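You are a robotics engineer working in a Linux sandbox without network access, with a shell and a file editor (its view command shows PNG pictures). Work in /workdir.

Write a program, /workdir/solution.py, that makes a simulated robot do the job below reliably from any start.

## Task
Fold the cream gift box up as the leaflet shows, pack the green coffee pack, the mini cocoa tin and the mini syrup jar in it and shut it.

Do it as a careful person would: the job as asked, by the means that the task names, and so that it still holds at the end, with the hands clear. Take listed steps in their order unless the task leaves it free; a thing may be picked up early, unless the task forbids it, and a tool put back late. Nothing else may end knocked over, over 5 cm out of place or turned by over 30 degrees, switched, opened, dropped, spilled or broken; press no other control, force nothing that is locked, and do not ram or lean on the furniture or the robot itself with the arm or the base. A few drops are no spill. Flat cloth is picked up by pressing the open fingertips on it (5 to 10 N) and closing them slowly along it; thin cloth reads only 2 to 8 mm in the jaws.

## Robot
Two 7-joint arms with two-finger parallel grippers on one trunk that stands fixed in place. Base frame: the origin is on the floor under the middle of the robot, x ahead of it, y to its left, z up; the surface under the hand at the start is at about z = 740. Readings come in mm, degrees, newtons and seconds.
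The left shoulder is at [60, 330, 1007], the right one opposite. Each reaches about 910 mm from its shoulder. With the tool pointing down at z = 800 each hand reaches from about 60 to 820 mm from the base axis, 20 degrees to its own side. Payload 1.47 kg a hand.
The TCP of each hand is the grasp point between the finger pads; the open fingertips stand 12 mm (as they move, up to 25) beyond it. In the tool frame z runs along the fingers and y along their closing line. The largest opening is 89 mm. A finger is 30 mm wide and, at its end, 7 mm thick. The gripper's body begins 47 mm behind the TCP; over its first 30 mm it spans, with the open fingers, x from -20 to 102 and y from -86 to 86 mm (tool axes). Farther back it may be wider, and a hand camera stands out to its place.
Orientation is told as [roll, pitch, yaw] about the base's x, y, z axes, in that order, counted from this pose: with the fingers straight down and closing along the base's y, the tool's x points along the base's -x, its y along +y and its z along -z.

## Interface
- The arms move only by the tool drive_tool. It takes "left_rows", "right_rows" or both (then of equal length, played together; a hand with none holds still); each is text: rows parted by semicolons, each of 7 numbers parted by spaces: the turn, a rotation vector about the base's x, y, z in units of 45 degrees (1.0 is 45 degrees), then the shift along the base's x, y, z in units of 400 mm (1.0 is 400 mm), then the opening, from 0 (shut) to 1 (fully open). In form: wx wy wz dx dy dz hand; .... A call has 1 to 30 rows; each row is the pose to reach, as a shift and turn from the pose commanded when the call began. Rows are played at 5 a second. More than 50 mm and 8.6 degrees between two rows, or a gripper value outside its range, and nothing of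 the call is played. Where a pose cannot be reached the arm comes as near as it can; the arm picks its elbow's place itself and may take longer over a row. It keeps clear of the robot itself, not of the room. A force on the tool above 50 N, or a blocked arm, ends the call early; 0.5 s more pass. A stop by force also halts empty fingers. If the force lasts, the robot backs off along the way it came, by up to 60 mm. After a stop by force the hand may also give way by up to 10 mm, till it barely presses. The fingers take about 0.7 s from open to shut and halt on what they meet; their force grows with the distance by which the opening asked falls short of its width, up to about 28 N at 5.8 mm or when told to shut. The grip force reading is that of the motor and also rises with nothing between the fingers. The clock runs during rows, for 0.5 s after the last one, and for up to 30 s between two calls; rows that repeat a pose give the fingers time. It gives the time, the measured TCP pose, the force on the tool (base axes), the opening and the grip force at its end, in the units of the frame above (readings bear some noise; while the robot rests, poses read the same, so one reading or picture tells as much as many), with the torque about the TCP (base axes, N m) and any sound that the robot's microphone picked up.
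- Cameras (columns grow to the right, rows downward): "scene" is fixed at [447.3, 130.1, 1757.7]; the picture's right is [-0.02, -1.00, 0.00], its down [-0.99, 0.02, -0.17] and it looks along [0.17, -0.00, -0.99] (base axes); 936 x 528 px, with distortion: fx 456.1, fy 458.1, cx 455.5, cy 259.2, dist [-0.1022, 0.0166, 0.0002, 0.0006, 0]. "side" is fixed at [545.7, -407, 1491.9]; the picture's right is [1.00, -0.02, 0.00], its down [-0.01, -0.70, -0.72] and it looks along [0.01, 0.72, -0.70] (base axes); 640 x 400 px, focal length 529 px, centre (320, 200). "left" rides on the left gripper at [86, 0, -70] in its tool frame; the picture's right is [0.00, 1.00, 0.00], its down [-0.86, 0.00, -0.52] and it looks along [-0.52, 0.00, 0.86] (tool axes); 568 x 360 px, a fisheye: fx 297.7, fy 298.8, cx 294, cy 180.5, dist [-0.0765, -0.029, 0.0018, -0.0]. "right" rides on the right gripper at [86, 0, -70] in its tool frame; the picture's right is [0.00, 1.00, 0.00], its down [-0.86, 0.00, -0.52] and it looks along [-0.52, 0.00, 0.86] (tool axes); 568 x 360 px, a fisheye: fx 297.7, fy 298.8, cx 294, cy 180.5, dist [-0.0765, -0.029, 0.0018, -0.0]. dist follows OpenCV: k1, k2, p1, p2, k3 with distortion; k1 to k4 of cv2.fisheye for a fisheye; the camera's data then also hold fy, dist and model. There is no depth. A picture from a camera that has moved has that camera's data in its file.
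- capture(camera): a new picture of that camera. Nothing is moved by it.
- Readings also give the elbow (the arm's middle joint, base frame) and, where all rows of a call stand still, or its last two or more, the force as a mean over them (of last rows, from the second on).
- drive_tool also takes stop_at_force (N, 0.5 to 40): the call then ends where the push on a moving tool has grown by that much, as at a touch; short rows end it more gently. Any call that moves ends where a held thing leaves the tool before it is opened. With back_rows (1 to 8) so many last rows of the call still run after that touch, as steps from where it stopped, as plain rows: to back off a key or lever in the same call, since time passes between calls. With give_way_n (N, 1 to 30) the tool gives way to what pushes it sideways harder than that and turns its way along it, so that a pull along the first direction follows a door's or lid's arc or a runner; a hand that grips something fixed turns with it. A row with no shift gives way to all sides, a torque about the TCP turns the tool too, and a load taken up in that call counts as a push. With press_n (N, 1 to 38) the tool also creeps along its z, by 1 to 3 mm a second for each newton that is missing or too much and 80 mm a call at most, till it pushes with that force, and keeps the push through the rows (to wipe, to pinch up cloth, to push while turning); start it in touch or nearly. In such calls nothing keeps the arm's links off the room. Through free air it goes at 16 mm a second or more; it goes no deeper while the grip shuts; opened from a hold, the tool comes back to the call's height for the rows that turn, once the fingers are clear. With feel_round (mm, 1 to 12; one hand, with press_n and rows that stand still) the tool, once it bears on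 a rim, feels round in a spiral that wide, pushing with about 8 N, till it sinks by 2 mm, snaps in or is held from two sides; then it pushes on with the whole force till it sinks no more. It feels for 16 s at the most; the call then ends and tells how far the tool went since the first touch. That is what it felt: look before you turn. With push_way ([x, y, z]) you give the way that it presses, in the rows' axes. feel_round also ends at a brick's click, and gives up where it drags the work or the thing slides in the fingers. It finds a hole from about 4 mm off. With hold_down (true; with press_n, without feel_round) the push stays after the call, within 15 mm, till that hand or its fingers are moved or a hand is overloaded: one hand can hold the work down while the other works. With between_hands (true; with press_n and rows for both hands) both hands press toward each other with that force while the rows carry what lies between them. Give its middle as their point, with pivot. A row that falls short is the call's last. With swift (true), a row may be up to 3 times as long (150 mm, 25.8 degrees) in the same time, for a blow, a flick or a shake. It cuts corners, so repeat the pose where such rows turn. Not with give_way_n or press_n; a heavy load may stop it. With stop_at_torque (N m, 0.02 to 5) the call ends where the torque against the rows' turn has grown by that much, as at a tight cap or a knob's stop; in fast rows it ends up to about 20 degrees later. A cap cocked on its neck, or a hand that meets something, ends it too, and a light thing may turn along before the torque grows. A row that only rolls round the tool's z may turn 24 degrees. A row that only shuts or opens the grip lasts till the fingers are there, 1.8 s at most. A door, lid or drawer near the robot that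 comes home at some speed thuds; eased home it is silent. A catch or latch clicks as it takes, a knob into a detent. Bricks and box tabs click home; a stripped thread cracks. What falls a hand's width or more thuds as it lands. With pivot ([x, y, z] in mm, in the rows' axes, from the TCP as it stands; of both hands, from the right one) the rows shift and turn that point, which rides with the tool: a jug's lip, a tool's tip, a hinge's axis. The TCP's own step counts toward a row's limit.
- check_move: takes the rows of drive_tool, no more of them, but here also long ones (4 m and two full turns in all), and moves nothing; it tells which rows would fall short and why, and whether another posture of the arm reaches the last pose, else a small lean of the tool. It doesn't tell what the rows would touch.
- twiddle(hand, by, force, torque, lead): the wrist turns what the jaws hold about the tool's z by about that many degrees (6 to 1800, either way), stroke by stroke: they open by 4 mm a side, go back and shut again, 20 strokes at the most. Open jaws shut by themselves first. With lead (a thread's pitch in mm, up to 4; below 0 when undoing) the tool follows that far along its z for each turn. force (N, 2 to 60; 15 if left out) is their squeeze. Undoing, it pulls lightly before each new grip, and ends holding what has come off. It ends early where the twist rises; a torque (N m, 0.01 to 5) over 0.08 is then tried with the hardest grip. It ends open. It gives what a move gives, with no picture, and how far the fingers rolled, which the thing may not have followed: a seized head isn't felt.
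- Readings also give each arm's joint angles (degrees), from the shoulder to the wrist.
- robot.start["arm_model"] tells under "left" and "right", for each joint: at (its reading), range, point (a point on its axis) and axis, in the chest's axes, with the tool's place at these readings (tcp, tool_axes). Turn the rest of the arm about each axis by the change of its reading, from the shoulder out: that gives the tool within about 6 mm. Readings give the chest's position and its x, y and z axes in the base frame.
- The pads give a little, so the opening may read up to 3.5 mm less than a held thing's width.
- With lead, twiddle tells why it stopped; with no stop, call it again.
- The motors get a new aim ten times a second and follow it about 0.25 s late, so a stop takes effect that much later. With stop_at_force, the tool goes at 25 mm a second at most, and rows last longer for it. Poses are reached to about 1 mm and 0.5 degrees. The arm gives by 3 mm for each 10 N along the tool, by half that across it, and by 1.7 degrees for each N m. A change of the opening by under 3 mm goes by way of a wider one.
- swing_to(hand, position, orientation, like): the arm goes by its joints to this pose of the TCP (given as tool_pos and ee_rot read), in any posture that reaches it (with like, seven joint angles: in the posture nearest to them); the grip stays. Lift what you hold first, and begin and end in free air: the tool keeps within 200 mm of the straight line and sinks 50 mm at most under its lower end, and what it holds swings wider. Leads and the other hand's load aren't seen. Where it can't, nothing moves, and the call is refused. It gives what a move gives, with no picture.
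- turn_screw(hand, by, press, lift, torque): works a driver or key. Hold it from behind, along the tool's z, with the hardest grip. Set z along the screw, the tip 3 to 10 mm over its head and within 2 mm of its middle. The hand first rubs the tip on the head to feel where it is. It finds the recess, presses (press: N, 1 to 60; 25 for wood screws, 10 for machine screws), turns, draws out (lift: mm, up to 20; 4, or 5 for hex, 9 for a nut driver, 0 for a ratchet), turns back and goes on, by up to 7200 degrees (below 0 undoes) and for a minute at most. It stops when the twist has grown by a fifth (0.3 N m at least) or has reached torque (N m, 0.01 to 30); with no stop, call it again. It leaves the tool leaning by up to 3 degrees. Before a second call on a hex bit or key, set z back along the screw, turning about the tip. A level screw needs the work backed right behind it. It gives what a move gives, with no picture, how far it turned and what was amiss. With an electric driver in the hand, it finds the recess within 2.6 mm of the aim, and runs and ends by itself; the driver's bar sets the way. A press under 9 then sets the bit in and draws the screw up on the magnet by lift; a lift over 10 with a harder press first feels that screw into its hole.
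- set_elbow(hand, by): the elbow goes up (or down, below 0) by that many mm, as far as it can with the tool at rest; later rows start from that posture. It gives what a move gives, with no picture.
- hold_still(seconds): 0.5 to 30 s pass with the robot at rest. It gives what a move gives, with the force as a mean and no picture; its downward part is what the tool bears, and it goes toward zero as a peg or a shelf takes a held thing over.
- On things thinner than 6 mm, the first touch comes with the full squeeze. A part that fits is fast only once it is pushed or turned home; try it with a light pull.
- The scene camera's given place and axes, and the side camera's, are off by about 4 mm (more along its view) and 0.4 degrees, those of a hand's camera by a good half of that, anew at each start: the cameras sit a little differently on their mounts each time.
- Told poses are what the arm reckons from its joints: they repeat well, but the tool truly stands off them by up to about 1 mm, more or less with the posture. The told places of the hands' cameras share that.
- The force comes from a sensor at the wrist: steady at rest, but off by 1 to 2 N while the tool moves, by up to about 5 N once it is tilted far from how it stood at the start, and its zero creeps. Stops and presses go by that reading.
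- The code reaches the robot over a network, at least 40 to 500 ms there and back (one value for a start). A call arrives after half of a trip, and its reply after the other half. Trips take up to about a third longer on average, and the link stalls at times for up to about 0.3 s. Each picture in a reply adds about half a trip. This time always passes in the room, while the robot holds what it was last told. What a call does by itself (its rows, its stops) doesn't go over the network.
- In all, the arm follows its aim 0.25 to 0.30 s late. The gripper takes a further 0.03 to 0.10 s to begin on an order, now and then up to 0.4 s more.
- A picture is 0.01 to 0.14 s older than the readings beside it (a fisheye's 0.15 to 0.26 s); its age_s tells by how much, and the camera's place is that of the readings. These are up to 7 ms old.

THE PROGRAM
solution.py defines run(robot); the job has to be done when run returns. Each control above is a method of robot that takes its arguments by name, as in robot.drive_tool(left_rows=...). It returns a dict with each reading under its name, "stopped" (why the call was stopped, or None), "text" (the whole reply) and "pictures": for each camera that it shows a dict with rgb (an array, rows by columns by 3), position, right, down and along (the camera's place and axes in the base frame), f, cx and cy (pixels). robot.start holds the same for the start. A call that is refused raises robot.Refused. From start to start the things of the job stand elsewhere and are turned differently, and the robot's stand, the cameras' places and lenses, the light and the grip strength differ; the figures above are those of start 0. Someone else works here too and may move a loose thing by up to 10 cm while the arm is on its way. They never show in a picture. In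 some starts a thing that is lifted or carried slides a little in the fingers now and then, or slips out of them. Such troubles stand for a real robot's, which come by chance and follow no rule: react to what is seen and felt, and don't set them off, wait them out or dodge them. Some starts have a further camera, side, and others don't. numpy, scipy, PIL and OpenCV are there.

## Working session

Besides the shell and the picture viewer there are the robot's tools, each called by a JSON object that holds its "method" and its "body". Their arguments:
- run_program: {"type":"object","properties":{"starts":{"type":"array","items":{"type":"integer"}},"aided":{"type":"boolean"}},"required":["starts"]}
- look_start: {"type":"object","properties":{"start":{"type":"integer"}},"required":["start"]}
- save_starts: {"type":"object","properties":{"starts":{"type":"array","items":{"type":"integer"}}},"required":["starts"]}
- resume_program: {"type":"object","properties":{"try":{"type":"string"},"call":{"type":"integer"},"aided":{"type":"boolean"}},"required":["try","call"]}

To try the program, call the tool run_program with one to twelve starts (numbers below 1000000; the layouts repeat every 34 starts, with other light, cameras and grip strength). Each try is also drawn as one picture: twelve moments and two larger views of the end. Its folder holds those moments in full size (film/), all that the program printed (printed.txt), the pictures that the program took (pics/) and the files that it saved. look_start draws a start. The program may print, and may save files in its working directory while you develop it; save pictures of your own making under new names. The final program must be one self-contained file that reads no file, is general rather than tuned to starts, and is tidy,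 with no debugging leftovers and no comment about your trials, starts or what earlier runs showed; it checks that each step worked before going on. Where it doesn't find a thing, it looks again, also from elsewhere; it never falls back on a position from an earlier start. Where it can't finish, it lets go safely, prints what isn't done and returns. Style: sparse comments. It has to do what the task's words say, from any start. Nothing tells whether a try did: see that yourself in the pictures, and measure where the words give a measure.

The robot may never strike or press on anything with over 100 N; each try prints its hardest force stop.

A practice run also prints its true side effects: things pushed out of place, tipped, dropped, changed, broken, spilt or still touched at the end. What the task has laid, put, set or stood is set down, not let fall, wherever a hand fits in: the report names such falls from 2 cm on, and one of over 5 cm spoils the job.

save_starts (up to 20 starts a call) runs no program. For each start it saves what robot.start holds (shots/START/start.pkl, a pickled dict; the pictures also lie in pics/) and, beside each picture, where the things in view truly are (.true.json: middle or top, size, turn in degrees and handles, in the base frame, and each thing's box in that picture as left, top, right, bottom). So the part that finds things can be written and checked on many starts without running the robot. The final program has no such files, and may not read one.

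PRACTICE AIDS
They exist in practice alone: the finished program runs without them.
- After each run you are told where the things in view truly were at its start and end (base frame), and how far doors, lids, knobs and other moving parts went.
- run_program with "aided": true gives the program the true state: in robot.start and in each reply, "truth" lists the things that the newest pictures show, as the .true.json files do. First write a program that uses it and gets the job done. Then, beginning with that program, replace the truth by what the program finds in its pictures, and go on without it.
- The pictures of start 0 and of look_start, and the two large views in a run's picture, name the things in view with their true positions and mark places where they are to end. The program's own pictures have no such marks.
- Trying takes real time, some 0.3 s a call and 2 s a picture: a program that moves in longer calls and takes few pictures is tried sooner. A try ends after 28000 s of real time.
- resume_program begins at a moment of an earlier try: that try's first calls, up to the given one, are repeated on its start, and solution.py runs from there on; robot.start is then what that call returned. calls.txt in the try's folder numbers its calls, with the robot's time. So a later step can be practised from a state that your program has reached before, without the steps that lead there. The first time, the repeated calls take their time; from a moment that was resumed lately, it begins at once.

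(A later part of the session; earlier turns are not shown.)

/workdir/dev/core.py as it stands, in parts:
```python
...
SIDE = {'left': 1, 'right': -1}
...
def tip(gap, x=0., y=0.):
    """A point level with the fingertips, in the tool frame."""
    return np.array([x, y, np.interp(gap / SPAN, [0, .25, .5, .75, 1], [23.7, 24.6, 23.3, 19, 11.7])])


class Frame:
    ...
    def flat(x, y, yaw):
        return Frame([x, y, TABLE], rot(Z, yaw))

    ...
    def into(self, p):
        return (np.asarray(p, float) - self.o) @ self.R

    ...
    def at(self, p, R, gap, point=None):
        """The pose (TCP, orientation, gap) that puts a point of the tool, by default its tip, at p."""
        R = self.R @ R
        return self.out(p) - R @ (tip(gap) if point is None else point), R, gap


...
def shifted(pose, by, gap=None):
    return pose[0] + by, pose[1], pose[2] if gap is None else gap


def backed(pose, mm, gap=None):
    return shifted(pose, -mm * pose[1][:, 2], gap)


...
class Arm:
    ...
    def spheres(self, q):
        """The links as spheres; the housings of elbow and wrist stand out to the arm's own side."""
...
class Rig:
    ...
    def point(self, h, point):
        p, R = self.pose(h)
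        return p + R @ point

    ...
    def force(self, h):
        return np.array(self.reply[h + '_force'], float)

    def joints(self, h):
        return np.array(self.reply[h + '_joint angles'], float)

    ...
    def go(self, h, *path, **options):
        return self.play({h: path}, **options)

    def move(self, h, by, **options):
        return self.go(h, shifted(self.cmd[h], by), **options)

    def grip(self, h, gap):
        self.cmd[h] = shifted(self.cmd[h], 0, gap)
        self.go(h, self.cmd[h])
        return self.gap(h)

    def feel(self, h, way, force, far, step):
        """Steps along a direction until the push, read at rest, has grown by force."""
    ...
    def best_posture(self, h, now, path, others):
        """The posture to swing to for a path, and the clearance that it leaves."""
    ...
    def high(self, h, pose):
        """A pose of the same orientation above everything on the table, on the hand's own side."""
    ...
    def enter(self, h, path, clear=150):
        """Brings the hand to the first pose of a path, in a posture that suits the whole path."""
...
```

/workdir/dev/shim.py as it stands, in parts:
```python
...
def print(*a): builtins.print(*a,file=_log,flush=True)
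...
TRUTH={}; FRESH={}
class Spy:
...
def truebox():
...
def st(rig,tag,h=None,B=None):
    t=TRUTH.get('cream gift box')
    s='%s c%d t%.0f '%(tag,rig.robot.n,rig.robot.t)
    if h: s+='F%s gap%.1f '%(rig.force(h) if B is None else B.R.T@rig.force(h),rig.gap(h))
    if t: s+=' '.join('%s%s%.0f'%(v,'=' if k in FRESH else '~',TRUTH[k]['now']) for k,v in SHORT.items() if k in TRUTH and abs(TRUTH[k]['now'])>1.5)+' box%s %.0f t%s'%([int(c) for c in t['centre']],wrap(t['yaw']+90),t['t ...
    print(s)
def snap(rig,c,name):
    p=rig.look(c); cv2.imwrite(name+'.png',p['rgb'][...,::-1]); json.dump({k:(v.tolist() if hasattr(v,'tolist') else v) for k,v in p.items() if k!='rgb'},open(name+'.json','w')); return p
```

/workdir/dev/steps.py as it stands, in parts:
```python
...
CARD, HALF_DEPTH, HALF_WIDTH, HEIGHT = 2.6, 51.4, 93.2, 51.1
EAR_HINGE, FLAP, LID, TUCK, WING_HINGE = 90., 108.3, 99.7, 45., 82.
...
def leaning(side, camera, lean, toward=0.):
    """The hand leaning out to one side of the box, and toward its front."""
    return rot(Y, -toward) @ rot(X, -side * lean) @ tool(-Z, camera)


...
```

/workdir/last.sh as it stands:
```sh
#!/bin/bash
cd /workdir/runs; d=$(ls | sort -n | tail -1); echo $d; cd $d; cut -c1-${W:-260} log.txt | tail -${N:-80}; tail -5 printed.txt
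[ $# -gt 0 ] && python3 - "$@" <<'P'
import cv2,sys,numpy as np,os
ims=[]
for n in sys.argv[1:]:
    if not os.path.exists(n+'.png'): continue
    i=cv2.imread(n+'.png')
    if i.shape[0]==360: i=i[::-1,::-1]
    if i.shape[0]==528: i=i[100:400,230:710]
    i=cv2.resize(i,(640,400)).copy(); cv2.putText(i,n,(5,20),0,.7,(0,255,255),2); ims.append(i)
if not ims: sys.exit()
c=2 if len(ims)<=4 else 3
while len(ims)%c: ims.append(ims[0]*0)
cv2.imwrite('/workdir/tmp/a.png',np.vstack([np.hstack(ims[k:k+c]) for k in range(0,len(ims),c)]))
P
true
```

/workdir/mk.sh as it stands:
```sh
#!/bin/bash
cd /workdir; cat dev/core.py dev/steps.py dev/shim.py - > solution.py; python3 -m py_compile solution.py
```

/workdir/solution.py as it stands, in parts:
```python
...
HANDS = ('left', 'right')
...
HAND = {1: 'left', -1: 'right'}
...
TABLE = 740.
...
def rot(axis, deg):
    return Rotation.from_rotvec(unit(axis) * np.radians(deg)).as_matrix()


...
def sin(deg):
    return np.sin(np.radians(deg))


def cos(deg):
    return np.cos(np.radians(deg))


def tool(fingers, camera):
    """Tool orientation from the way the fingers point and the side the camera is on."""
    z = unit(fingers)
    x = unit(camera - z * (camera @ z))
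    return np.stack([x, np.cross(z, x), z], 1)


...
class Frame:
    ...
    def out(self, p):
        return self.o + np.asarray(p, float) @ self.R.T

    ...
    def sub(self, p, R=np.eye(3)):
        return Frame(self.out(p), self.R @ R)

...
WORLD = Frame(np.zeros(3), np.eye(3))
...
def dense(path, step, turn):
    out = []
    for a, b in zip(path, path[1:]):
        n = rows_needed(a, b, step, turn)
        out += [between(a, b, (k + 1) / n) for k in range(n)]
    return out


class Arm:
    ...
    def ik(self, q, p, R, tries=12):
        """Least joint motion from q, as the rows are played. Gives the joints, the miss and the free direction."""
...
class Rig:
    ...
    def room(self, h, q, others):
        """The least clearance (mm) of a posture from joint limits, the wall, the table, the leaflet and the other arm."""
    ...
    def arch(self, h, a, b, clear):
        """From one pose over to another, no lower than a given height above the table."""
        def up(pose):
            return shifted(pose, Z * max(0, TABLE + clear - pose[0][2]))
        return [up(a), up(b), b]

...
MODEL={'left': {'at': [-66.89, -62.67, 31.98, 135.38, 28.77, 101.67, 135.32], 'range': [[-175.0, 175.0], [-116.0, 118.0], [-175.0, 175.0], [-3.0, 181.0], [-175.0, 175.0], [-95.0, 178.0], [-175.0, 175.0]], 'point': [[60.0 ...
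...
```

View /workdir/tmp/a.png

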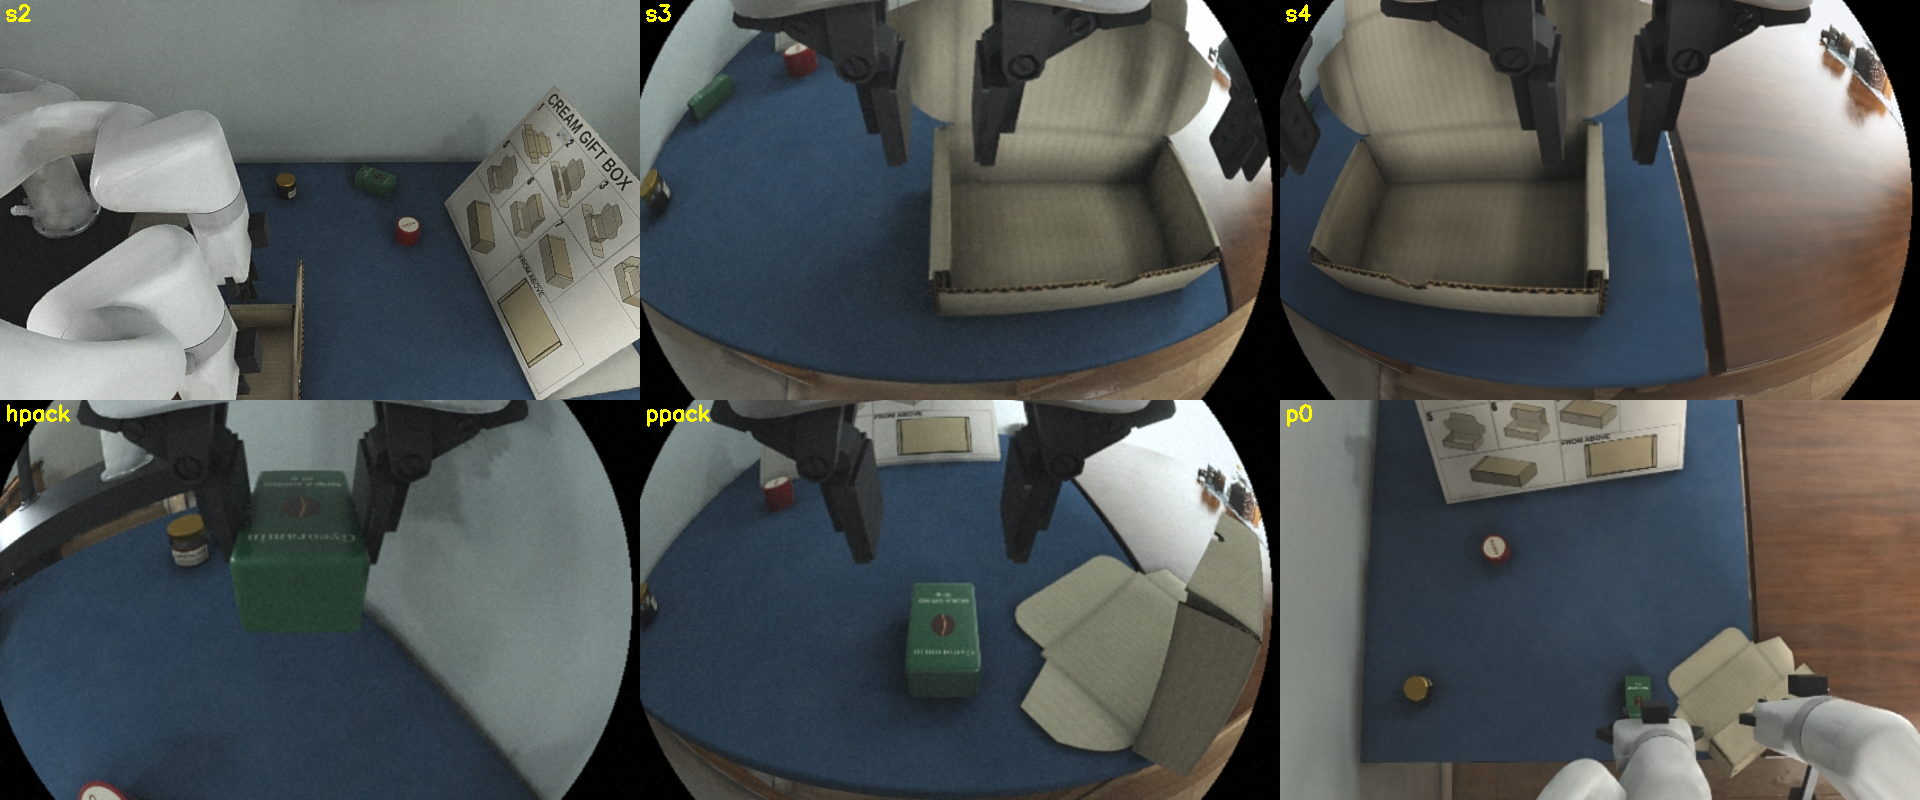

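```bash
cd /workdir; ./mk.sh <<'E'
def run(robot):
    rig=Rig(Spy(robot)); rig.wall,rig.leaflet=499,800
    B=Frame.flat(463,-16,0)
    for h in ('right','left'):
        side=SIDE[h]
        p=B.at([-4,side*89,62],leaning(side,-X,0,8),0)
        rig.go(h,shifted(rig.cmd[h],0,0),p,step=25)
        rig.feel(h,-Z,3,12,2); st(rig,'touch %s'%B.into(rig.point(h,tip(0))),h)
        for k in range(5):
            rig.move(h,-2*Z); st(rig,'press %s'%B.into(rig.point(h,tip(0))),h)
        rig.go(h,p,backed(p,60)); st(rig,'off',h)
    rig.go('right',rig.high('right',rig.cmd['right']))
    h='left'
    for name,slot,w,top in(('green coffee pack',(4,47),42,32),('mini cocoa tin',(21,-8),44,37),('mini syrup jar',(-15,-47),40,40)):
        snap(rig,'scene','p0'); t=TRUTH[name]; B=truebox()
        R=leaning(1,-X,0,16)
        best=None
        gate=B.at([-5,230,130],R,w+6)
        for yaw in ([t['yaw']+90,t['yaw']-90] if 'coffee' in name else range(-180,180,45)):
            F=Frame.flat(*t['centre'][:2],yaw)
            g=F.at([0,0,top-14],R,w+20)
            others=rig.arm['right'].spheres(rig.joints('right'))
            put=B.at([*slot,CARD+top-14],R,w+20)
            path=[rig.high(h,g),shifted(g,70*Z),g,shifted(g,100*Z),gate,shifted(put,90*Z),put]
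            c,q=rig.best_posture(h,rig.joints(h),path,others)
            print(name,round(yaw),round(c))
            if best is None or c>best[0]: best=c,g,put,path
        c,g,put,path=best
        rig.go(h,gate)
        rig.enter(h,path[1:],clear=150)
        rig.go(h,g,step=25); print('grip',rig.grip(h,0))
        rest=rig.force(h)
        rig.go(h,shifted(g,100*Z,0),step=25); print('weight',rig.force(h)-rest)
        snap(rig,h,'h'+name.split()[-1])
        rig.go(h,shifted(gate,0,0),shifted(put,80*Z,0),shifted(put,5*Z,0),step=30)
        print('feel',rig.feel(h,-Z,2,12,1.5),B.into(rig.point(h,tip(w))))
        rig.grip(h,w+6)
        rig.go(h,backed(rig.cmd[h],100),step=25)
        snap(rig,h,'p'+name.split()[-1]); st(rig,'put',h); print(B.into(TRUTH[name]['centre']))
    rig.go(h,gate)
    snap(rig,'scene','p0')
E
```

```text
(no output)
```

{"method": "resume_program", "body": {"try": "034_start0", "call": 204, "aided": true}}

```text
start 0: the program crashed; ended at 368 s after 58 calls; force stops 0; side effects: none; picture: runs/035_start0/film.png
truly, at the start (base frame, mm): cream gift box middle [500.0, 100.0, 741.0], turned -89.0 degrees; green coffee pack middle [675.0, 408.0, 756.0], turned -120.0 degrees; cream gift box inside top [504.0, 100.0, 743.0], turned -89.0 degrees; mini cocoa tin middle [722.0, 264.0, 758.0], turned 23.0 degrees; mini syrup jar middle [490.0, 388.0, 760.0], turned 74.0 degrees; cream gift box right front ear middle [428.0, -14.0, 741.0], turned to -0.0 degrees (shut 90.0, open 0.0); cream gift box right outer wall middle [503.0, -19.0, 741.0], turned to -0.0 degrees (shut 90.0, open 0.0); cream gift box front wall middle [424.0, 98.0, 741.0], turned to 0.0 degrees (shut 90.0, open 0.0); cream gift box right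 wall top middle [504.0, -48.0, 741.0], turned to -0.0 degrees (shut 90.0, open 0.0); cream gift box right inner wall middle [505.0, -76.0, 741.0], turned to 0.0 degrees (shut 90.0, open 0.0); cream gift box right back ear middle [579.0, -10.0, 741.0], turned to 0.0 degrees (shut 90.0, open 0.0); cream gift box back wall middle [577.0, 102.0, 741.0], turned to -0.0 degrees (shut 90.0, open 0.0); cream gift box left front ear middle [422.0, 210.0, 741.0], turned to -0.0 degrees (shut 90.0, open 0.0); cream gift box left outer wall middle [497.0, 219.0, 741.0], turned to -0.0 degrees (shut 90.0, open 0.0); cream gift box right lid wing middle [656.0, 3.0, 741.0], turned to 0.0 degrees (shut 90.0, open 0.0); cream gift box lid middle [653.0, 104.0, 741.0], turned to -0.0 degrees (shut 90.0, open 0.0)
truly, at the end (base frame, mm): cream gift box middle [463.0, -15.0, 741.0], turned -90.0 degrees; green coffee pack middle [467.0, 38.0, 759.0], turned 92.0 degrees; cream gift box inside top [467.0, -15.0, 743.0], turned -90.0 degrees; mini cocoa tin middle [485.0, -23.0, 761.0], turned -22.0 degrees; mini syrup jar middle [490.0, 388.0, 760.0], turned 74.0 degrees; cream gift box left lid wing middle [522.0, 86.0, 843.0], turned to 0.7 degrees (shut 90.0, open 0.0); cream gift box tuck flap middle [529.0, -15.0, 914.0], turned to -0.5 degrees (shut 90.0, open 0.0); cream gift box right lid wing middle [524.0, -115.0, 843.0], turned to 0.2 degrees (shut 90.0, open 0.0); cream gift box left wall top middle [463.0, 76.0, 793.0], turned to 89.1 degrees (shut 90.0, open 0.0); cream gift box left outer wall middle [463.0, 79.0, 767.0], turned to 89.4 degrees (shut 90.0, open 0.0); cream gift box left front ear middle [431.0, 75.0, 768.0], turned to 89.3 degrees (shut 90.0, open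 0.0); cream gift box left inner wall middle [463.0, 72.0, 768.0], turned to 90.1 degrees (shut 90.0, open 0.0); cream gift box right wall top middle [464.0, -105.0, 793.0], turned to 87.7 degrees (shut 90.0, open 0.0); cream gift box left back ear middle [494.0, 76.0, 767.0], turned to 89.4 degrees (shut 90.0, open 0.0); cream gift box lid middle [523.0, -14.0, 842.0], turned to 0.0 degrees (shut 90.0, open 0.0); cream gift box right front ear middle [432.0, -105.0, 768.0], turned to 89.3 degrees (shut 90.0, open 0.0)
truly, parts that move: cream gift box right front ear turns from 90 (shut) to 0 (open) degrees: -0 at the start, -0 to 91.2 on the way, 89.3 at the end; cream gift box right outer wall turns from 90 (shut) to 0 (open) degrees: -0 at the start, -0 to 90.6 on the way, 89.4 at the end; cream gift box front wall turns from 90 (shut) to 0 (open) degrees: 0 at the start, 0 to 83.6 on the way, 83.6 at the end; cream gift box right wall top turns from 90 (shut) to 0 (open) degrees: -0 at the start, -0 to 88.5 on the way, 87.7 at the end; cream gift box right inner wall turns from 90 (shut) to 0 (open) degrees: 0 at the start, 0 to 109 on the way, 91.5 at the end; cream gift box right back ear turns from 90 (shut) to 0 (open) degrees: 0 at the start, 0 to 0 on the way, 0 at the end; cream gift box back wall turns from 90 (shut) to 0 (open) degrees: -0 at the start, -0 to 85.3 on the way, 85.3 at the end; cream gift box left front ear turns from 90 (shut) to 0 (open) degrees: -0 at the start, -0 to 89.9 on the way, 89.3 at the end
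Traceback (most recent call last):
  File "solution.py", line 671, in run
    rig.enter(h,path[1:],clear=150)
    ~~~~~~~~~^^^^^^^^^^^^^^^^^^^^^^
  File "solution.py", line 337, in enter
    raise Trouble('the %s arm has no room for its next move' % h)
<run_path>.Trouble: the left arm has no room for its next move
```

```bash
cd /workdir; ./last.sh ppack htin ptin hjar pjar p0
```

```text
035_start0
   ! call 5  {'heard': 'click'}
touch [ -4.  -88.6  57.2] c5 t298 F[-2.6 -1.2  7.3] gap0.0 Lfe=89 Lbe=89 Lo=89 Lt=81 Li=98 Rfe=90 Ro=90 Rt=80 Ri=99 box[463, -16, 741] 0 t0
press [ -4.1 -88.4  57. ] c6 t299 F[-4.5 -1.9 13.1] gap0.0 Lfe=89 Lbe=89 Lo=89 Lt=81 Li=98 Rfe=91 Ro=90 Rt=80 Ri=99 box[463, -15, 741] 0 t0
press [ -4.  -88.3  56.8] c7 t299 F[-5.2 -2.9 15.8] gap0.0 Lfe=89 Lbe=89 Lo=89 Lt=81 Li=98 Rfe=91 Ro=90 Rt=82 Ri=98 box[463, -15, 741] 0 t0
press [ -4.1 -88.2  56.3] c8 t300 F[-6.8 -4.3 21.1] gap0.0 Lfe=89 Lbe=89 Lo=89 Lt=81 Li=98 Rfe=91 Ro=90 Rt=84 Ri=96 box[463, -15, 741] 0 t0
press [ -4.  -87.9  56. ] c9 t301 F[-8.6 -6.  26.6] gap0.0 Lfe=89 Lbe=89 Lo=89 Lt=81 Li=98 Rfe=91 Ro=91 Rt=86 Ri=93 box[464, -15, 741] 0 t0
press [ -3.9 -87.8  55.8] c10 t302 F[-10.2  -6.4  31.8] gap0.0 Lfe=89 Lbe=89 Lo=89 Lt=81 Li=98 Rfe=91 Ro=91 Rt=88 Ri=92 box[464, -15, 741] 0 t0
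off c11 t303 F[-0.6  0.5  0.5] gap0.0 Lfe=89 Lbe=89 Lo=89 Lt=81 Li=98 Rfe=89 Ro=90 Rt=88 Ri=92 box[463, -15, 741] 0 t0
touch [-3.8 89.1 55.8] c16 t308 F[-0.9  0.1  3.5] gap0.0 F=83 Lfe=89 Lbe=89 Lo=90 Lt=81 Li=98 Rfe=89 Ro~90 Rt=88 Ri~92 box[463, -15, 741] 0 t0
press [-3.6 88.8 55.5] c17 t309 F[-2.3  0.3  7.3] gap0.0 F=83 Lfe=89 Lbe=89 Lo=90 Lt=83 Li=96 Rfe=89 Ro~90 Rt=88 Ri~92 box[463, -15, 741] 0 t0
press [-3.6 88.5 55.2] c18 t309 F[-2.8  0.5  9.1] gap0.0 F=83 Lfe=89 Lbe=89 Lo=90 Lt=86 Li=93 Rfe=89 Ro~90 Rt=88 Ri~92 box[464, -15, 741] 0 t0
press [-3.4 88.4 55. ] c19 t310 F[-4.4  0.9 13.2] gap0.0 F=83 B=85 Lfe=90 Lbe=90 Lo=90 Lt=88 Li=92 Rfe~89 Ro~90 Rt=88 Ri~92 box[464, -15, 741] 0 t0
press [-3.3 88.3 54.8] c20 t311 F[-5.8  0.5 17.1] gap0.0 F=84 B=85 Lfe=90 Lbe=90 Lo=90 Lt=88 Li=91 Rfe~89 Ro~90 Rt=88 Ri~92 box[464, -15, 741] 0 t0
press [-3.3 88.3 54.7] c21 t312 F[-7.2  0.8 21. ] gap0.0 F=84 B=85 Lfe=90 Lbe=90 Lo=90 Lt=89 Li=90 Rfe~89 Ro~90 Rt=88 Ri~92 box[464, -15, 741] 0 t0
off c22 t313 F[ 0.2  0.4 -0.3] gap0.0 F~84 B~85 Lfe=89 Lbe~90 Lo=90 Lt=89 Li=90 Rfe=89 Ro=89 Rt=88 Ri=92 box[463, -15, 741] 0 t0
green coffee pack -30 0
green coffee pack -210 27
   swing left [  3. -17.   1. 131.  -7.  81. -24.] [  3. -17.   1. 131.  -7.  81. -25.] 321.7
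   enter left 27
grip 41.2
weight [ 0.2 -0.3 -1. ]
feel 4.4 [ 5.4 46.3 17.4]
put c41 t344 F[ 0.8 -0.2 -0.8] gap48.4 F=84 B=85 Lfe=89 Lbe=89 Lo=89 Lt=89 Li=90 Rfe~89 Ro~89 Rt~88 Ri~92 box[463, -15, 741] 0 t0
[ 3.8 45.5 19. ]
mini cocoa tin -180 -500
mini cocoa tin -135 -500
mini cocoa tin -90 -14
mini cocoa tin -45 -18
mini cocoa tin 0 2
mini cocoa tin 45 2
mini cocoa tin 90 2
mini cocoa tin 135 -500
   enter left 2
grip 44.1
weight [ 0.1 -0.1 -0.6]
feel 2.0999999999999996 [22.6 -8.  22.2]
put c56 t365 F[ 0.8  0.1 -0.7] gap50.5 F=84 B=85 Lfe~89 Lbe~89 Lo~89 Lt=89 Li~90 Rfe=89 Ro=89 Rt=88 Ri=92 box[463, -15, 741] 0 t0
[21.6 -8.5 21. ]
mini syrup jar -180 -18
mini syrup jar -135 -30
mini syrup jar -90 -30
mini syrup jar -45 -33
mini syrup jar 0 -47
mini syrup jar 45 -18
mini syrup jar 90 -18
mini syrup jar 135 -18
   enter left -18
    rig.enter(h,path[1:],clear=150)
    ~~~~~~~~~^^^^^^^^^^^^^^^^^^^^^^
  File "solution.py", line 337, in enter
    raise Trouble('the %s arm has no room for its next move' % h)
<run_path>.Trouble: the left arm has no room for its next move
```

View /workdir/tmp/a.png

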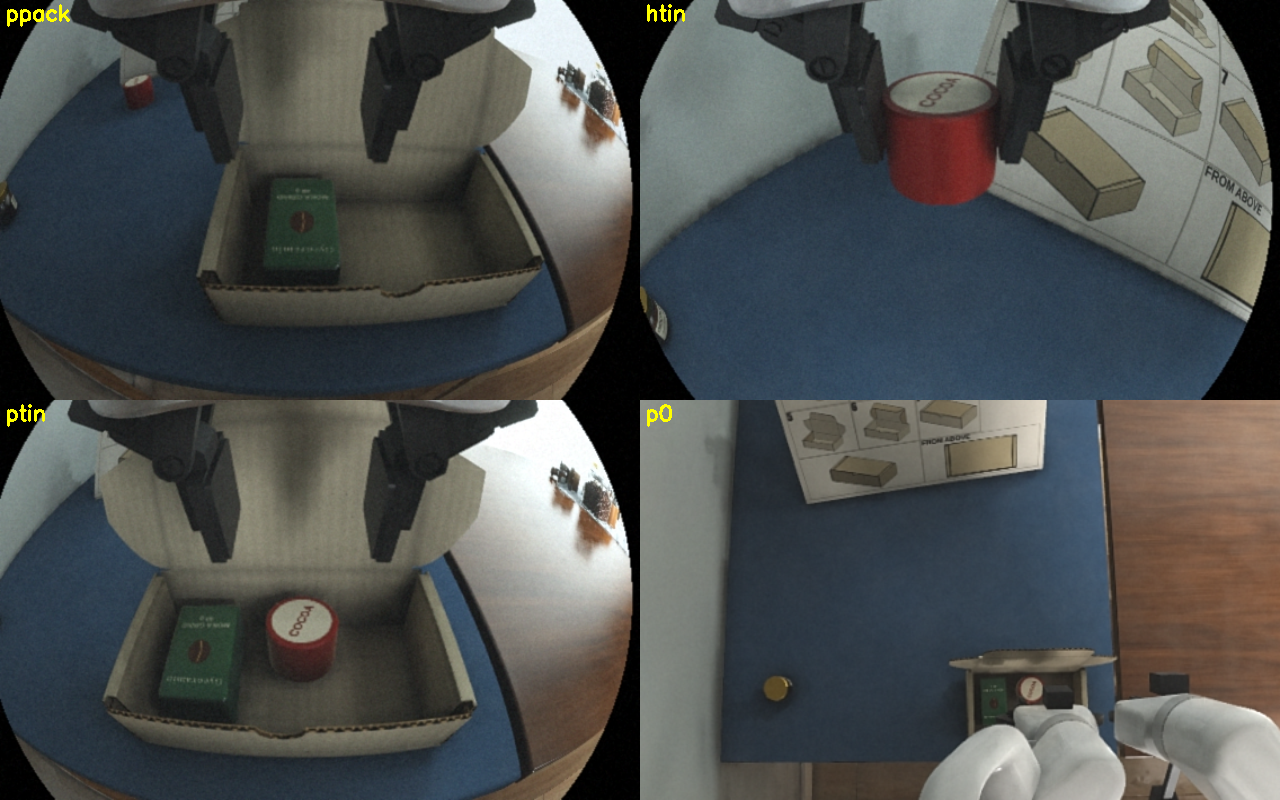

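```bash
cd /workdir
cat >> dev/steps.py <<'E'


LID_HINGE = np.array([HALF_DEPTH + HEIGHT * cos(85), 0, CARD / 2 + HEIGHT * sin(85)])


def lid_frame(box, opening):
    """x from the hinge along the lid, z out of its inner face."""
    return box.sub(LID_HINGE, rot(Y, opening - 180))


def bend_tuck(rig, box):
    lid = lid_frame(box, 95)

    def at(angle, gap, y=-56):
        return lid.sub([LID, 0, 0], rot(Y, -angle)).at([23, y, 0], tool(Y, X), gap)

    rig.enter('right', [at(0, 36, -150), at(0, 36), at(60, 0), at(120, 0)], clear=200)
    rig.go('right', at(0, 36), step=20)
    snap(rig,'right','k0')
    print(rig.grip('right', 0))
    for a in (30,60,90,105,120):
        rig.go('right', at(a-15, 0), at(a, 0))
        st(rig,'tuck %d'%a,'right')
    snap(rig,'side','k1')
    rig.go('right', *[at(a,0) for a in (105,90,75,62)])
    rig.grip('right', 30)
    rig.go('right', at(62, 30, -150), step=25)
    snap(rig,'side','k2'); st(rig,'tuck rest','right')


def fold_wing(rig, box, side):
    h = HAND[side]
    lid = lid_frame(box, 95)
    R = rot(Y, 0) @ tool(-side * Y, X)

    def at(angle, gap, r=30):
        """The front finger's tip goes round the hinge."""
        along, normal = cos(angle) * side * Y + sin(angle) * Z, cos(angle) * Z - sin(angle) * side * Y
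        stand_off = 3 * abs(cos(angle)) + CARD / 2
        finger = (R.T @ Z)[1] * (gap / 2 + 3)
        return lid.at([62, side * WING_HINGE, 0] + r * along - stand_off * normal, R, gap, tip(gap, 0, finger))

    sweep = [at(a, 44) for a in range(-30, 131, 20)]
    rig.enter(h, [backed(sweep[0], 70)] + sweep, clear=170)
    for k,p in enumerate(sweep):
        rig.go(h, p, step=14); st(rig,'wing',h)
        if k in (2,8): snap(rig,'side',h+'w%d'%k)
    for gap in (30, 18, 8, 0):
        rig.go(h, lid.at([62, side * 57, .4 * max(gap - 8, 0) * .5 + 1.5], R, gap), step=6); st(rig,'wing shut',h)
    rig.grip(h,0); st(rig,'wing shut',h); snap(rig,h,h+'w9')
    rig.go(h, at(130, 44), at(110, 44), at(90, 44), at(60,44), step=12)
    rig.go(h, backed(rig.cmd[h], 70), step=25)
    snap(rig,'side',h+'w10'); st(rig,'wing rest',h)


def hold_front(rig, box, side):
    h = HAND[side]
    R = rot(Y, -20) @ tool(-Z, side * Y)
    wall = box.sub([-HALF_DEPTH, side * 25, CARD / 2], rot(Y, -5))
    astride = wall.at([0, 0, 30], tool(-Z, side * Y), 20)
    rig.enter(h, [backed(astride, 70), astride], clear=150)
    rig.go(h, astride, step=25)
    print('held', rig.grip(h, 0))
    rig.move(h, -6 * Z)
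    st(rig,'held',h)


def let_go(rig, h, gap=22, far=80):
    rig.grip(h, gap)
    rig.go(h, backed(rig.cmd[h], far), step=30)


def park(rig, h):
    side = SIDE[h]
    y = min(300, rig.wall - 190) if h == 'left' else -380
    rig.enter(h, [WORLD.at([330, y, TABLE + 260], tool(-Z, -Y if h == 'left' else -Y), 40)], clear=240)
E
./mk.sh <<'E'
def run(robot):
    rig=Rig(Spy(robot)); rig.wall,rig.leaflet=499,800
    B=Frame.flat(463,-15,0)
    park(rig,'right')
    h='left'
    for name,slot,w,top in(('mini syrup jar',(-15,-47),40,40),):
        snap(rig,'scene','p0'); t=TRUTH[name]; B=truebox()
        R=leaning(1,-X,0,16)
        best=None
        gate=B.at([-25,265,100],rot(Z,60)@R,w+6)
        for yaw in range(0,180,45):
            F=Frame.flat(*t['centre'][:2],yaw)
            g=F.at([0,0,top-14],R,w+20)
            others=rig.arm['right'].spheres(rig.joints('right'))
            put=B.at([*slot,CARD+top-14],R,w+20)
            path=[rig.high(h,g),shifted(g,70*Z),g,shifted(g,70*Z),gate,shifted(put,70*Z),put]
            c,q=rig.best_posture(h,rig.joints(h),path,others)
            print(name,round(yaw),round(c))
            if best is None or c>best[0]: best=c,g,put,path
        c,g,put,path=best
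        rig.go(h,gate)
        rig.enter(h,path[1:],clear=120)
        rig.go(h,g,step=25); print('grip',rig.grip(h,0))
        rest=rig.force(h)
        rig.go(h,shifted(g,70*Z,0),step=25); print('weight',rig.force(h)-rest)
        snap(rig,h,'h'+name.split()[-1])
        rig.go(h,shifted(gate,0,0),shifted(put,70*Z,0),shifted(put,5*Z,0),step=30)
        print('feel',rig.feel(h,-Z,2,12,1.5),B.into(rig.point(h,tip(w))))
        rig.grip(h,w+6)
        rig.go(h,backed(rig.cmd[h],100),step=25)
        snap(rig,h,'p'+name.split()[-1]); st(rig,'put',h); print(B.into(TRUTH[name]['centre']))
    hold_front(rig,B,1)
    bend_tuck(rig,B)
    fold_wing(rig,B,-1)
E
python3 - <<'E'
import sys; sys.path.insert(0,'/workdir'); import os; os.chdir('/workdir/tmp')
from solution import *
L=lid_frame(Frame.flat(0,0,0),95); import builtins; builtins.print(L.o,L.R.round(2),L.out([100,0,0]))
E
```

```text
[ 55.9   0.  792.2] [[ 0.1  0.  -1. ]
 [ 0.   1.   0. ]
 [ 1.   0.   0.1]] [ 64.6   0.  891.8]
```

{"method": "resume_program", "body": {"try": "035_start0", "call": 262, "aided": true}}

```text
start 0: the program crashed; ended at 404 s after 22 calls; force stops 0; side effects: none; picture: runs/036_start0/film.png
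truly, at the start (base frame, mm): cream gift box middle [500.0, 100.0, 741.0], turned -89.0 degrees; green coffee pack middle [675.0, 408.0, 756.0], turned -120.0 degrees; cream gift box inside top [504.0, 100.0, 743.0], turned -89.0 degrees; mini cocoa tin middle [722.0, 264.0, 758.0], turned 23.0 degrees; mini syrup jar middle [490.0, 388.0, 760.0], turned 74.0 degrees; cream gift box right front ear middle [428.0, -14.0, 741.0], turned to -0.0 degrees (shut 90.0, open 0.0); cream gift box right outer wall middle [503.0, -19.0, 741.0], turned to -0.0 degrees (shut 90.0, open 0.0); cream gift box front wall middle [424.0, 98.0, 741.0], turned to 0.0 degrees (shut 90.0, open 0.0); cream gift box right wall top middle [504.0, -48.0, 741.0], turned to -0.0 degrees (shut 90.0, open 0.0); cream gift box right inner wall middle [505.0, -76.0, 741.0], turned to 0.0 degrees (shut 90.0, open 0.0); cream gift box right back ear middle [579.0, -10.0, 741.0], turned to 0.0 degrees (shut 90.0, open 0.0); cream gift box back wall middle [577.0, 102.0, 741.0], turned to -0.0 degrees (shut 90.0, open 0.0); cream gift box left front ear middle [422.0, 210.0, 741.0], turned to -0.0 degrees (shut 90.0, open 0.0); cream gift box left outer wall middle [497.0, 219.0, 741.0], turned to -0.0 degrees (shut 90.0, open 0.0); cream gift box right lid wing middle [656.0, 3.0, 741.0], turned to 0.0 degrees (shut 90.0, open 0.0); cream gift box lid middle [653.0, 104.0, 741.0], turned to -0.0 degrees (shut 90.0, open 0.0)
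truly, at the end (base frame, mm): cream gift box middle [463.0, -15.0, 741.0], turned -90.0 degrees; green coffee pack middle [466.0, 37.0, 759.0], turned 92.0 degrees; cream gift box inside top [467.0, -15.0, 743.0], turned -90.0 degrees; mini cocoa tin middle [485.0, -24.0, 761.0], turned -22.0 degrees; mini syrup jar middle [450.0, -64.0, 763.0], turned -61.0 degrees; cream gift box tuck flap middle [529.0, -15.0, 914.0], turned to -0.5 degrees (shut 90.0, open 0.0); cream gift box left lid wing middle [522.0, 86.0, 843.0], turned to 0.7 degrees (shut 90.0, open 0.0); cream gift box left wall top middle [463.0, 75.0, 793.0], turned to 89.1 degrees (shut 90.0, open 0.0); cream gift box lid middle [523.0, -15.0, 842.0], turned to 0.0 degrees (shut 90.0, open 0.0); cream gift box left front ear middle [431.0, 75.0, 768.0], turned to 89.3 degrees (shut 90.0, open 0.0); cream gift box left inner wall middle [463.0, 71.0, 768.0], turned to 90.1 degrees (shut 90.0, open 0.0); cream gift box left outer wall middle [463.0, 79.0, 767.0], turned to 89.4 degrees (shut 90.0, open 0.0); cream gift box front wall middle [409.0, -15.0, 767.0], turned to 83.5 degrees (shut 90.0, open 0.0); cream gift box left back ear middle [494.0, 75.0, 767.0], turned to 89.4 degrees (shut 90.0, open 0.0); cream gift box back wall middle [517.0, -15.0, 767.0], turned to 85.3 degrees (shut 90.0, open 0.0); cream gift box right wall top middle [464.0, -105.0, 793.0], turned to 87.7 degrees (shut 90.0, open 0.0)
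truly, parts that move: cream gift box right front ear turns from 90 (shut) to 0 (open) degrees: -0 at the start, -0 to 91.2 on the way, 89.4 at the end; cream gift box right outer wall turns from 90 (shut) to 0 (open) degrees: -0 at the start, -0 to 90.6 on the way, 89.4 at the end; cream gift box front wall turns from 90 (shut) to 0 (open) degrees: 0 at the start, 0 to 83.6 on the way, 83.5 at the end; cream gift box right wall top turns from 90 (shut) to 0 (open) degrees: -0 at the start, -0 to 87.7 on the way, 87.7 at the end; cream gift box right inner wall turns from 90 (shut) to 0 (open) degrees: 0 at the start, 0 to 100.6 on the way, 91.5 at the end; cream gift box right back ear turns from 90 (shut) to 0 (open) degrees: 0 at the start, 0 to 91.2 on the way, 89.4 at the end; cream gift box back wall turns from 90 (shut) to 0 (open) degrees: -0 at the start, -0 to 85.3 on the way, 85.3 at the end; cream gift box left front ear turns from 90 (shut) to 0 (open) degrees: -0 at the start, -0 to 89.9 on the way, 89.3 at the end
Traceback (most recent call last):
  File "solution.py", line 749, in run
    hold_front(rig,B,1)
    ~~~~~~~~~~^^^^^^^^^
  File "solution.py", line 655, in hold_front
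    rig.enter(h, [backed(astride, 70), astride], clear=150)
    ~~~~~~~~~^^^^^^^^^^^^^^^^^^^^^^^^^^^^^^^^^^^^^^^^^^^^^^
  File "solution.py", line 332, in enter
    self.go(h, *way_out)
    ~~~~~~~^^^^^^^^^^^^^
  File "solution.py", line 243, in go
    return self.play({h: path}, **options)
           ~~~~~~~~~^^^^^^^^^^^^^^^^^^^^^^
  File "solution.py", line 235, in play
    raise Trouble('a move was stopped: ' + (stopped or 'the hand fell short'))
<run_path>.Trouble: a move was stopped: stopped in row 6 (left hand): the arm was blocked (forearm on something outside); the commanded pose is now the measured one
```

```bash
cd /workdir; ./last.sh pjar k0 k1 k2 rightw2 rightw8 rightw9 rightw10 | sed -E 's/ [LR](fe|be|o|t|i)[=~][0-9]+//g'
```

```text
036_start0
   swing right [ 60. -66. -42. 139. -38.  98. 123.] [ 54. -62. -40. 140. -35.  94. 119.] 374.9
   enter right 126
mini syrup jar 0 -82
mini syrup jar 45 52
mini syrup jar 90 66
mini syrup jar 135 66
   swing left [-70. -43.  60. 131.  21.  82. -70.] [-66. -39.  58. 131.  18.  81. -67.] 382.9
   enter left 77
grip 39.7
weight [-0.1  0.1 -0.8]
feel 5.2 [-14.1 -47.1  24.9]
put c21 t402 F[ 0.4 -0.1 -0.4] gap46.1 F=84 B=85 box[463, -15, 741] 0 t0
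[-13.6 -49.4  23. ]
   ! call 22 stopped in row 6 (left hand): the arm was blocked (forearm on something outside); the comm {'the left forearm leant on something, up to 90 N': '', 'hardest press of base, trunk or arm so far': '35 N'}
    return self.play({h: path}, **options)
           ~~~~~~~~~^^^^^^^^^^^^^^^^^^^^^^
  File "solution.py", line 235, in play
    raise Trouble('a move was stopped: ' + (stopped or 'the hand fell short'))
<run_path>.Trouble: a move was stopped: stopped in row 6 (left hand): the arm was blocked (forearm on something outside); the commanded pose is now the measured one
```

View /workdir/tmp/a.png

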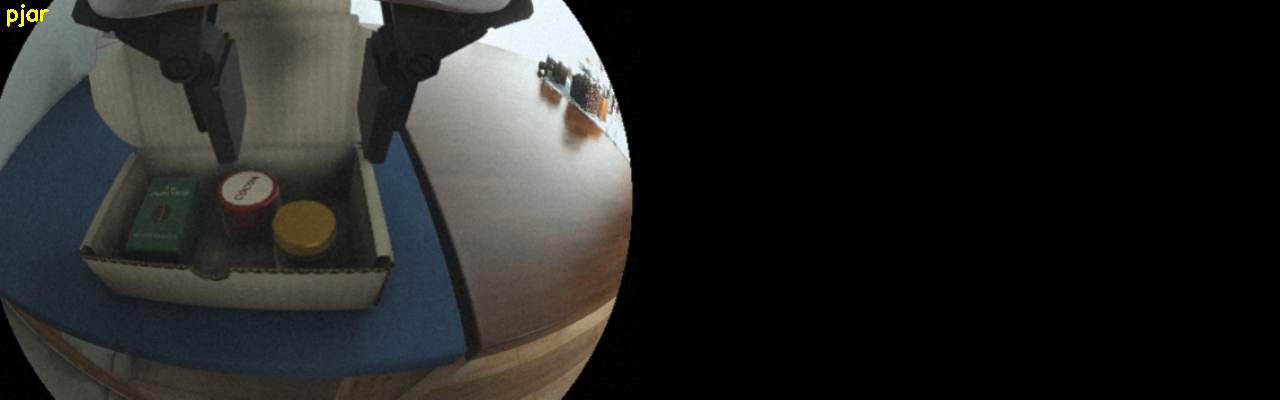

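```bash
cd /workdir; tail -3 runs/036_start0/joints.txt | cut -c1-170; cat > tmp/sim.py <<'E'
import sys,os,json; sys.path.insert(0,'/workdir'); os.chdir('/workdir/tmp')
from solution import *
import builtins; print=builtins.print
def fromlog(run,i=-1):
    r=json.loads(open(f'/workdir/runs/{run}/joints.txt').read().split('\n')[:-1][i])
    s={'chest position':[0,0,1007.],'arm_model':MODEL}
    for j,h in enumerate(HANDS):
        for k,n in enumerate(('_joint angles','_tool_pos','_ee_rot','_elbow','_force','_finger_gap')): s[h+n]=r[1+6*j+k]
    class R: start=s
    return Rig(R)
E
cat > tmp/t.py <<'E'
from sim import *
rig=fromlog('036_start0',-2); rig.wall=499; rig.leaflet=800; h='left'
now=rig.cmd[h]; q=rig.joints(h); others=rig.arm['right'].spheres(rig.joints('right'))
for p in dense([now]+rig.arch(h,now,rig.high(h,now),150),45,8):
    q,m,_=rig.arm[h].ik(q,*p[:2]); print(p[0],q,round(rig.room(h,q,others)))
rig=fromlog('036_start0',-1); a=rig.arm[h]; c=a.spheres(rig.joints(h)); print(c[:,1]+a.RADII)
E
cd tmp; python3 t.py
```

```text
[19, [-90.3, -32.5, 138.5, 120.2, 18.7, 26.0, -141.2], [442.9, -61.6, 787.6], [-0.1, -15.8, 0.3], [96.0, 138.9, 1233.0], [0.5, 0.2, -0.4], 46.1, [54.1, -61.5, -40.3, 139.
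[20, [-74.3, -19.3, 123.4, 121.9, 5.6, 37.3, -131.9], [415.3, -61.8, 881.8], [0.0, -16.0, 0.2], [69.1, 198.9, 1274.1], [0.4, -0.1, -0.4], 46.1, [54.1, -61.5, -40.3, 139.5
[22, [-79.6, 18.9, 123.9, 135.9, -37.4, 48.3, -112.8], [413.8, 59.2, 937.2], [0.0, -16.7, -0.7], [115.0, 387.9, 1293.9], [0.5, 0.0, -0.3], 46.1, [54.0, -61.4, -40.2, 139.
[415.3 -61.8 890. ] [ -73.3  -18.2  122.4  121.5    4.5   38.5 -131.3] 131
[415.3 -23.1 905. ] [ -66.1   -8.8  113.5  127.3   -6.3   38.6 -126.9] 127
[415.3  15.5 920. ] [ -60.2    9.4  107.   131.   -30.    44.3 -113.2] 64
[415.3  54.2 935. ] [ -68.9   22.4  114.9  134.1  -41.9   51.7 -108.4] 2
[415.3  92.9 950. ] [ -77.1   31.1  121.2  137.   -46.5   57.3 -109.1] -43
[415.3 131.5 965. ] [ -83.8   38.7  125.6  139.2  -48.9   62.5 -111.7] -80
[415.3 170.2 980. ] [ -89.7   45.5  128.9  140.7  -50.1   67.5 -115.3] -110
[415.3 170.2 980. ] [ -89.7   45.5  128.9  140.7  -50.1   67.5 -115.3] -110
[419.8 426.8 446.2 489.9 453.8 369.5 294.5 239.1 198.2 186.4 113.9 109.6 113.3  88.3  81. ]
```

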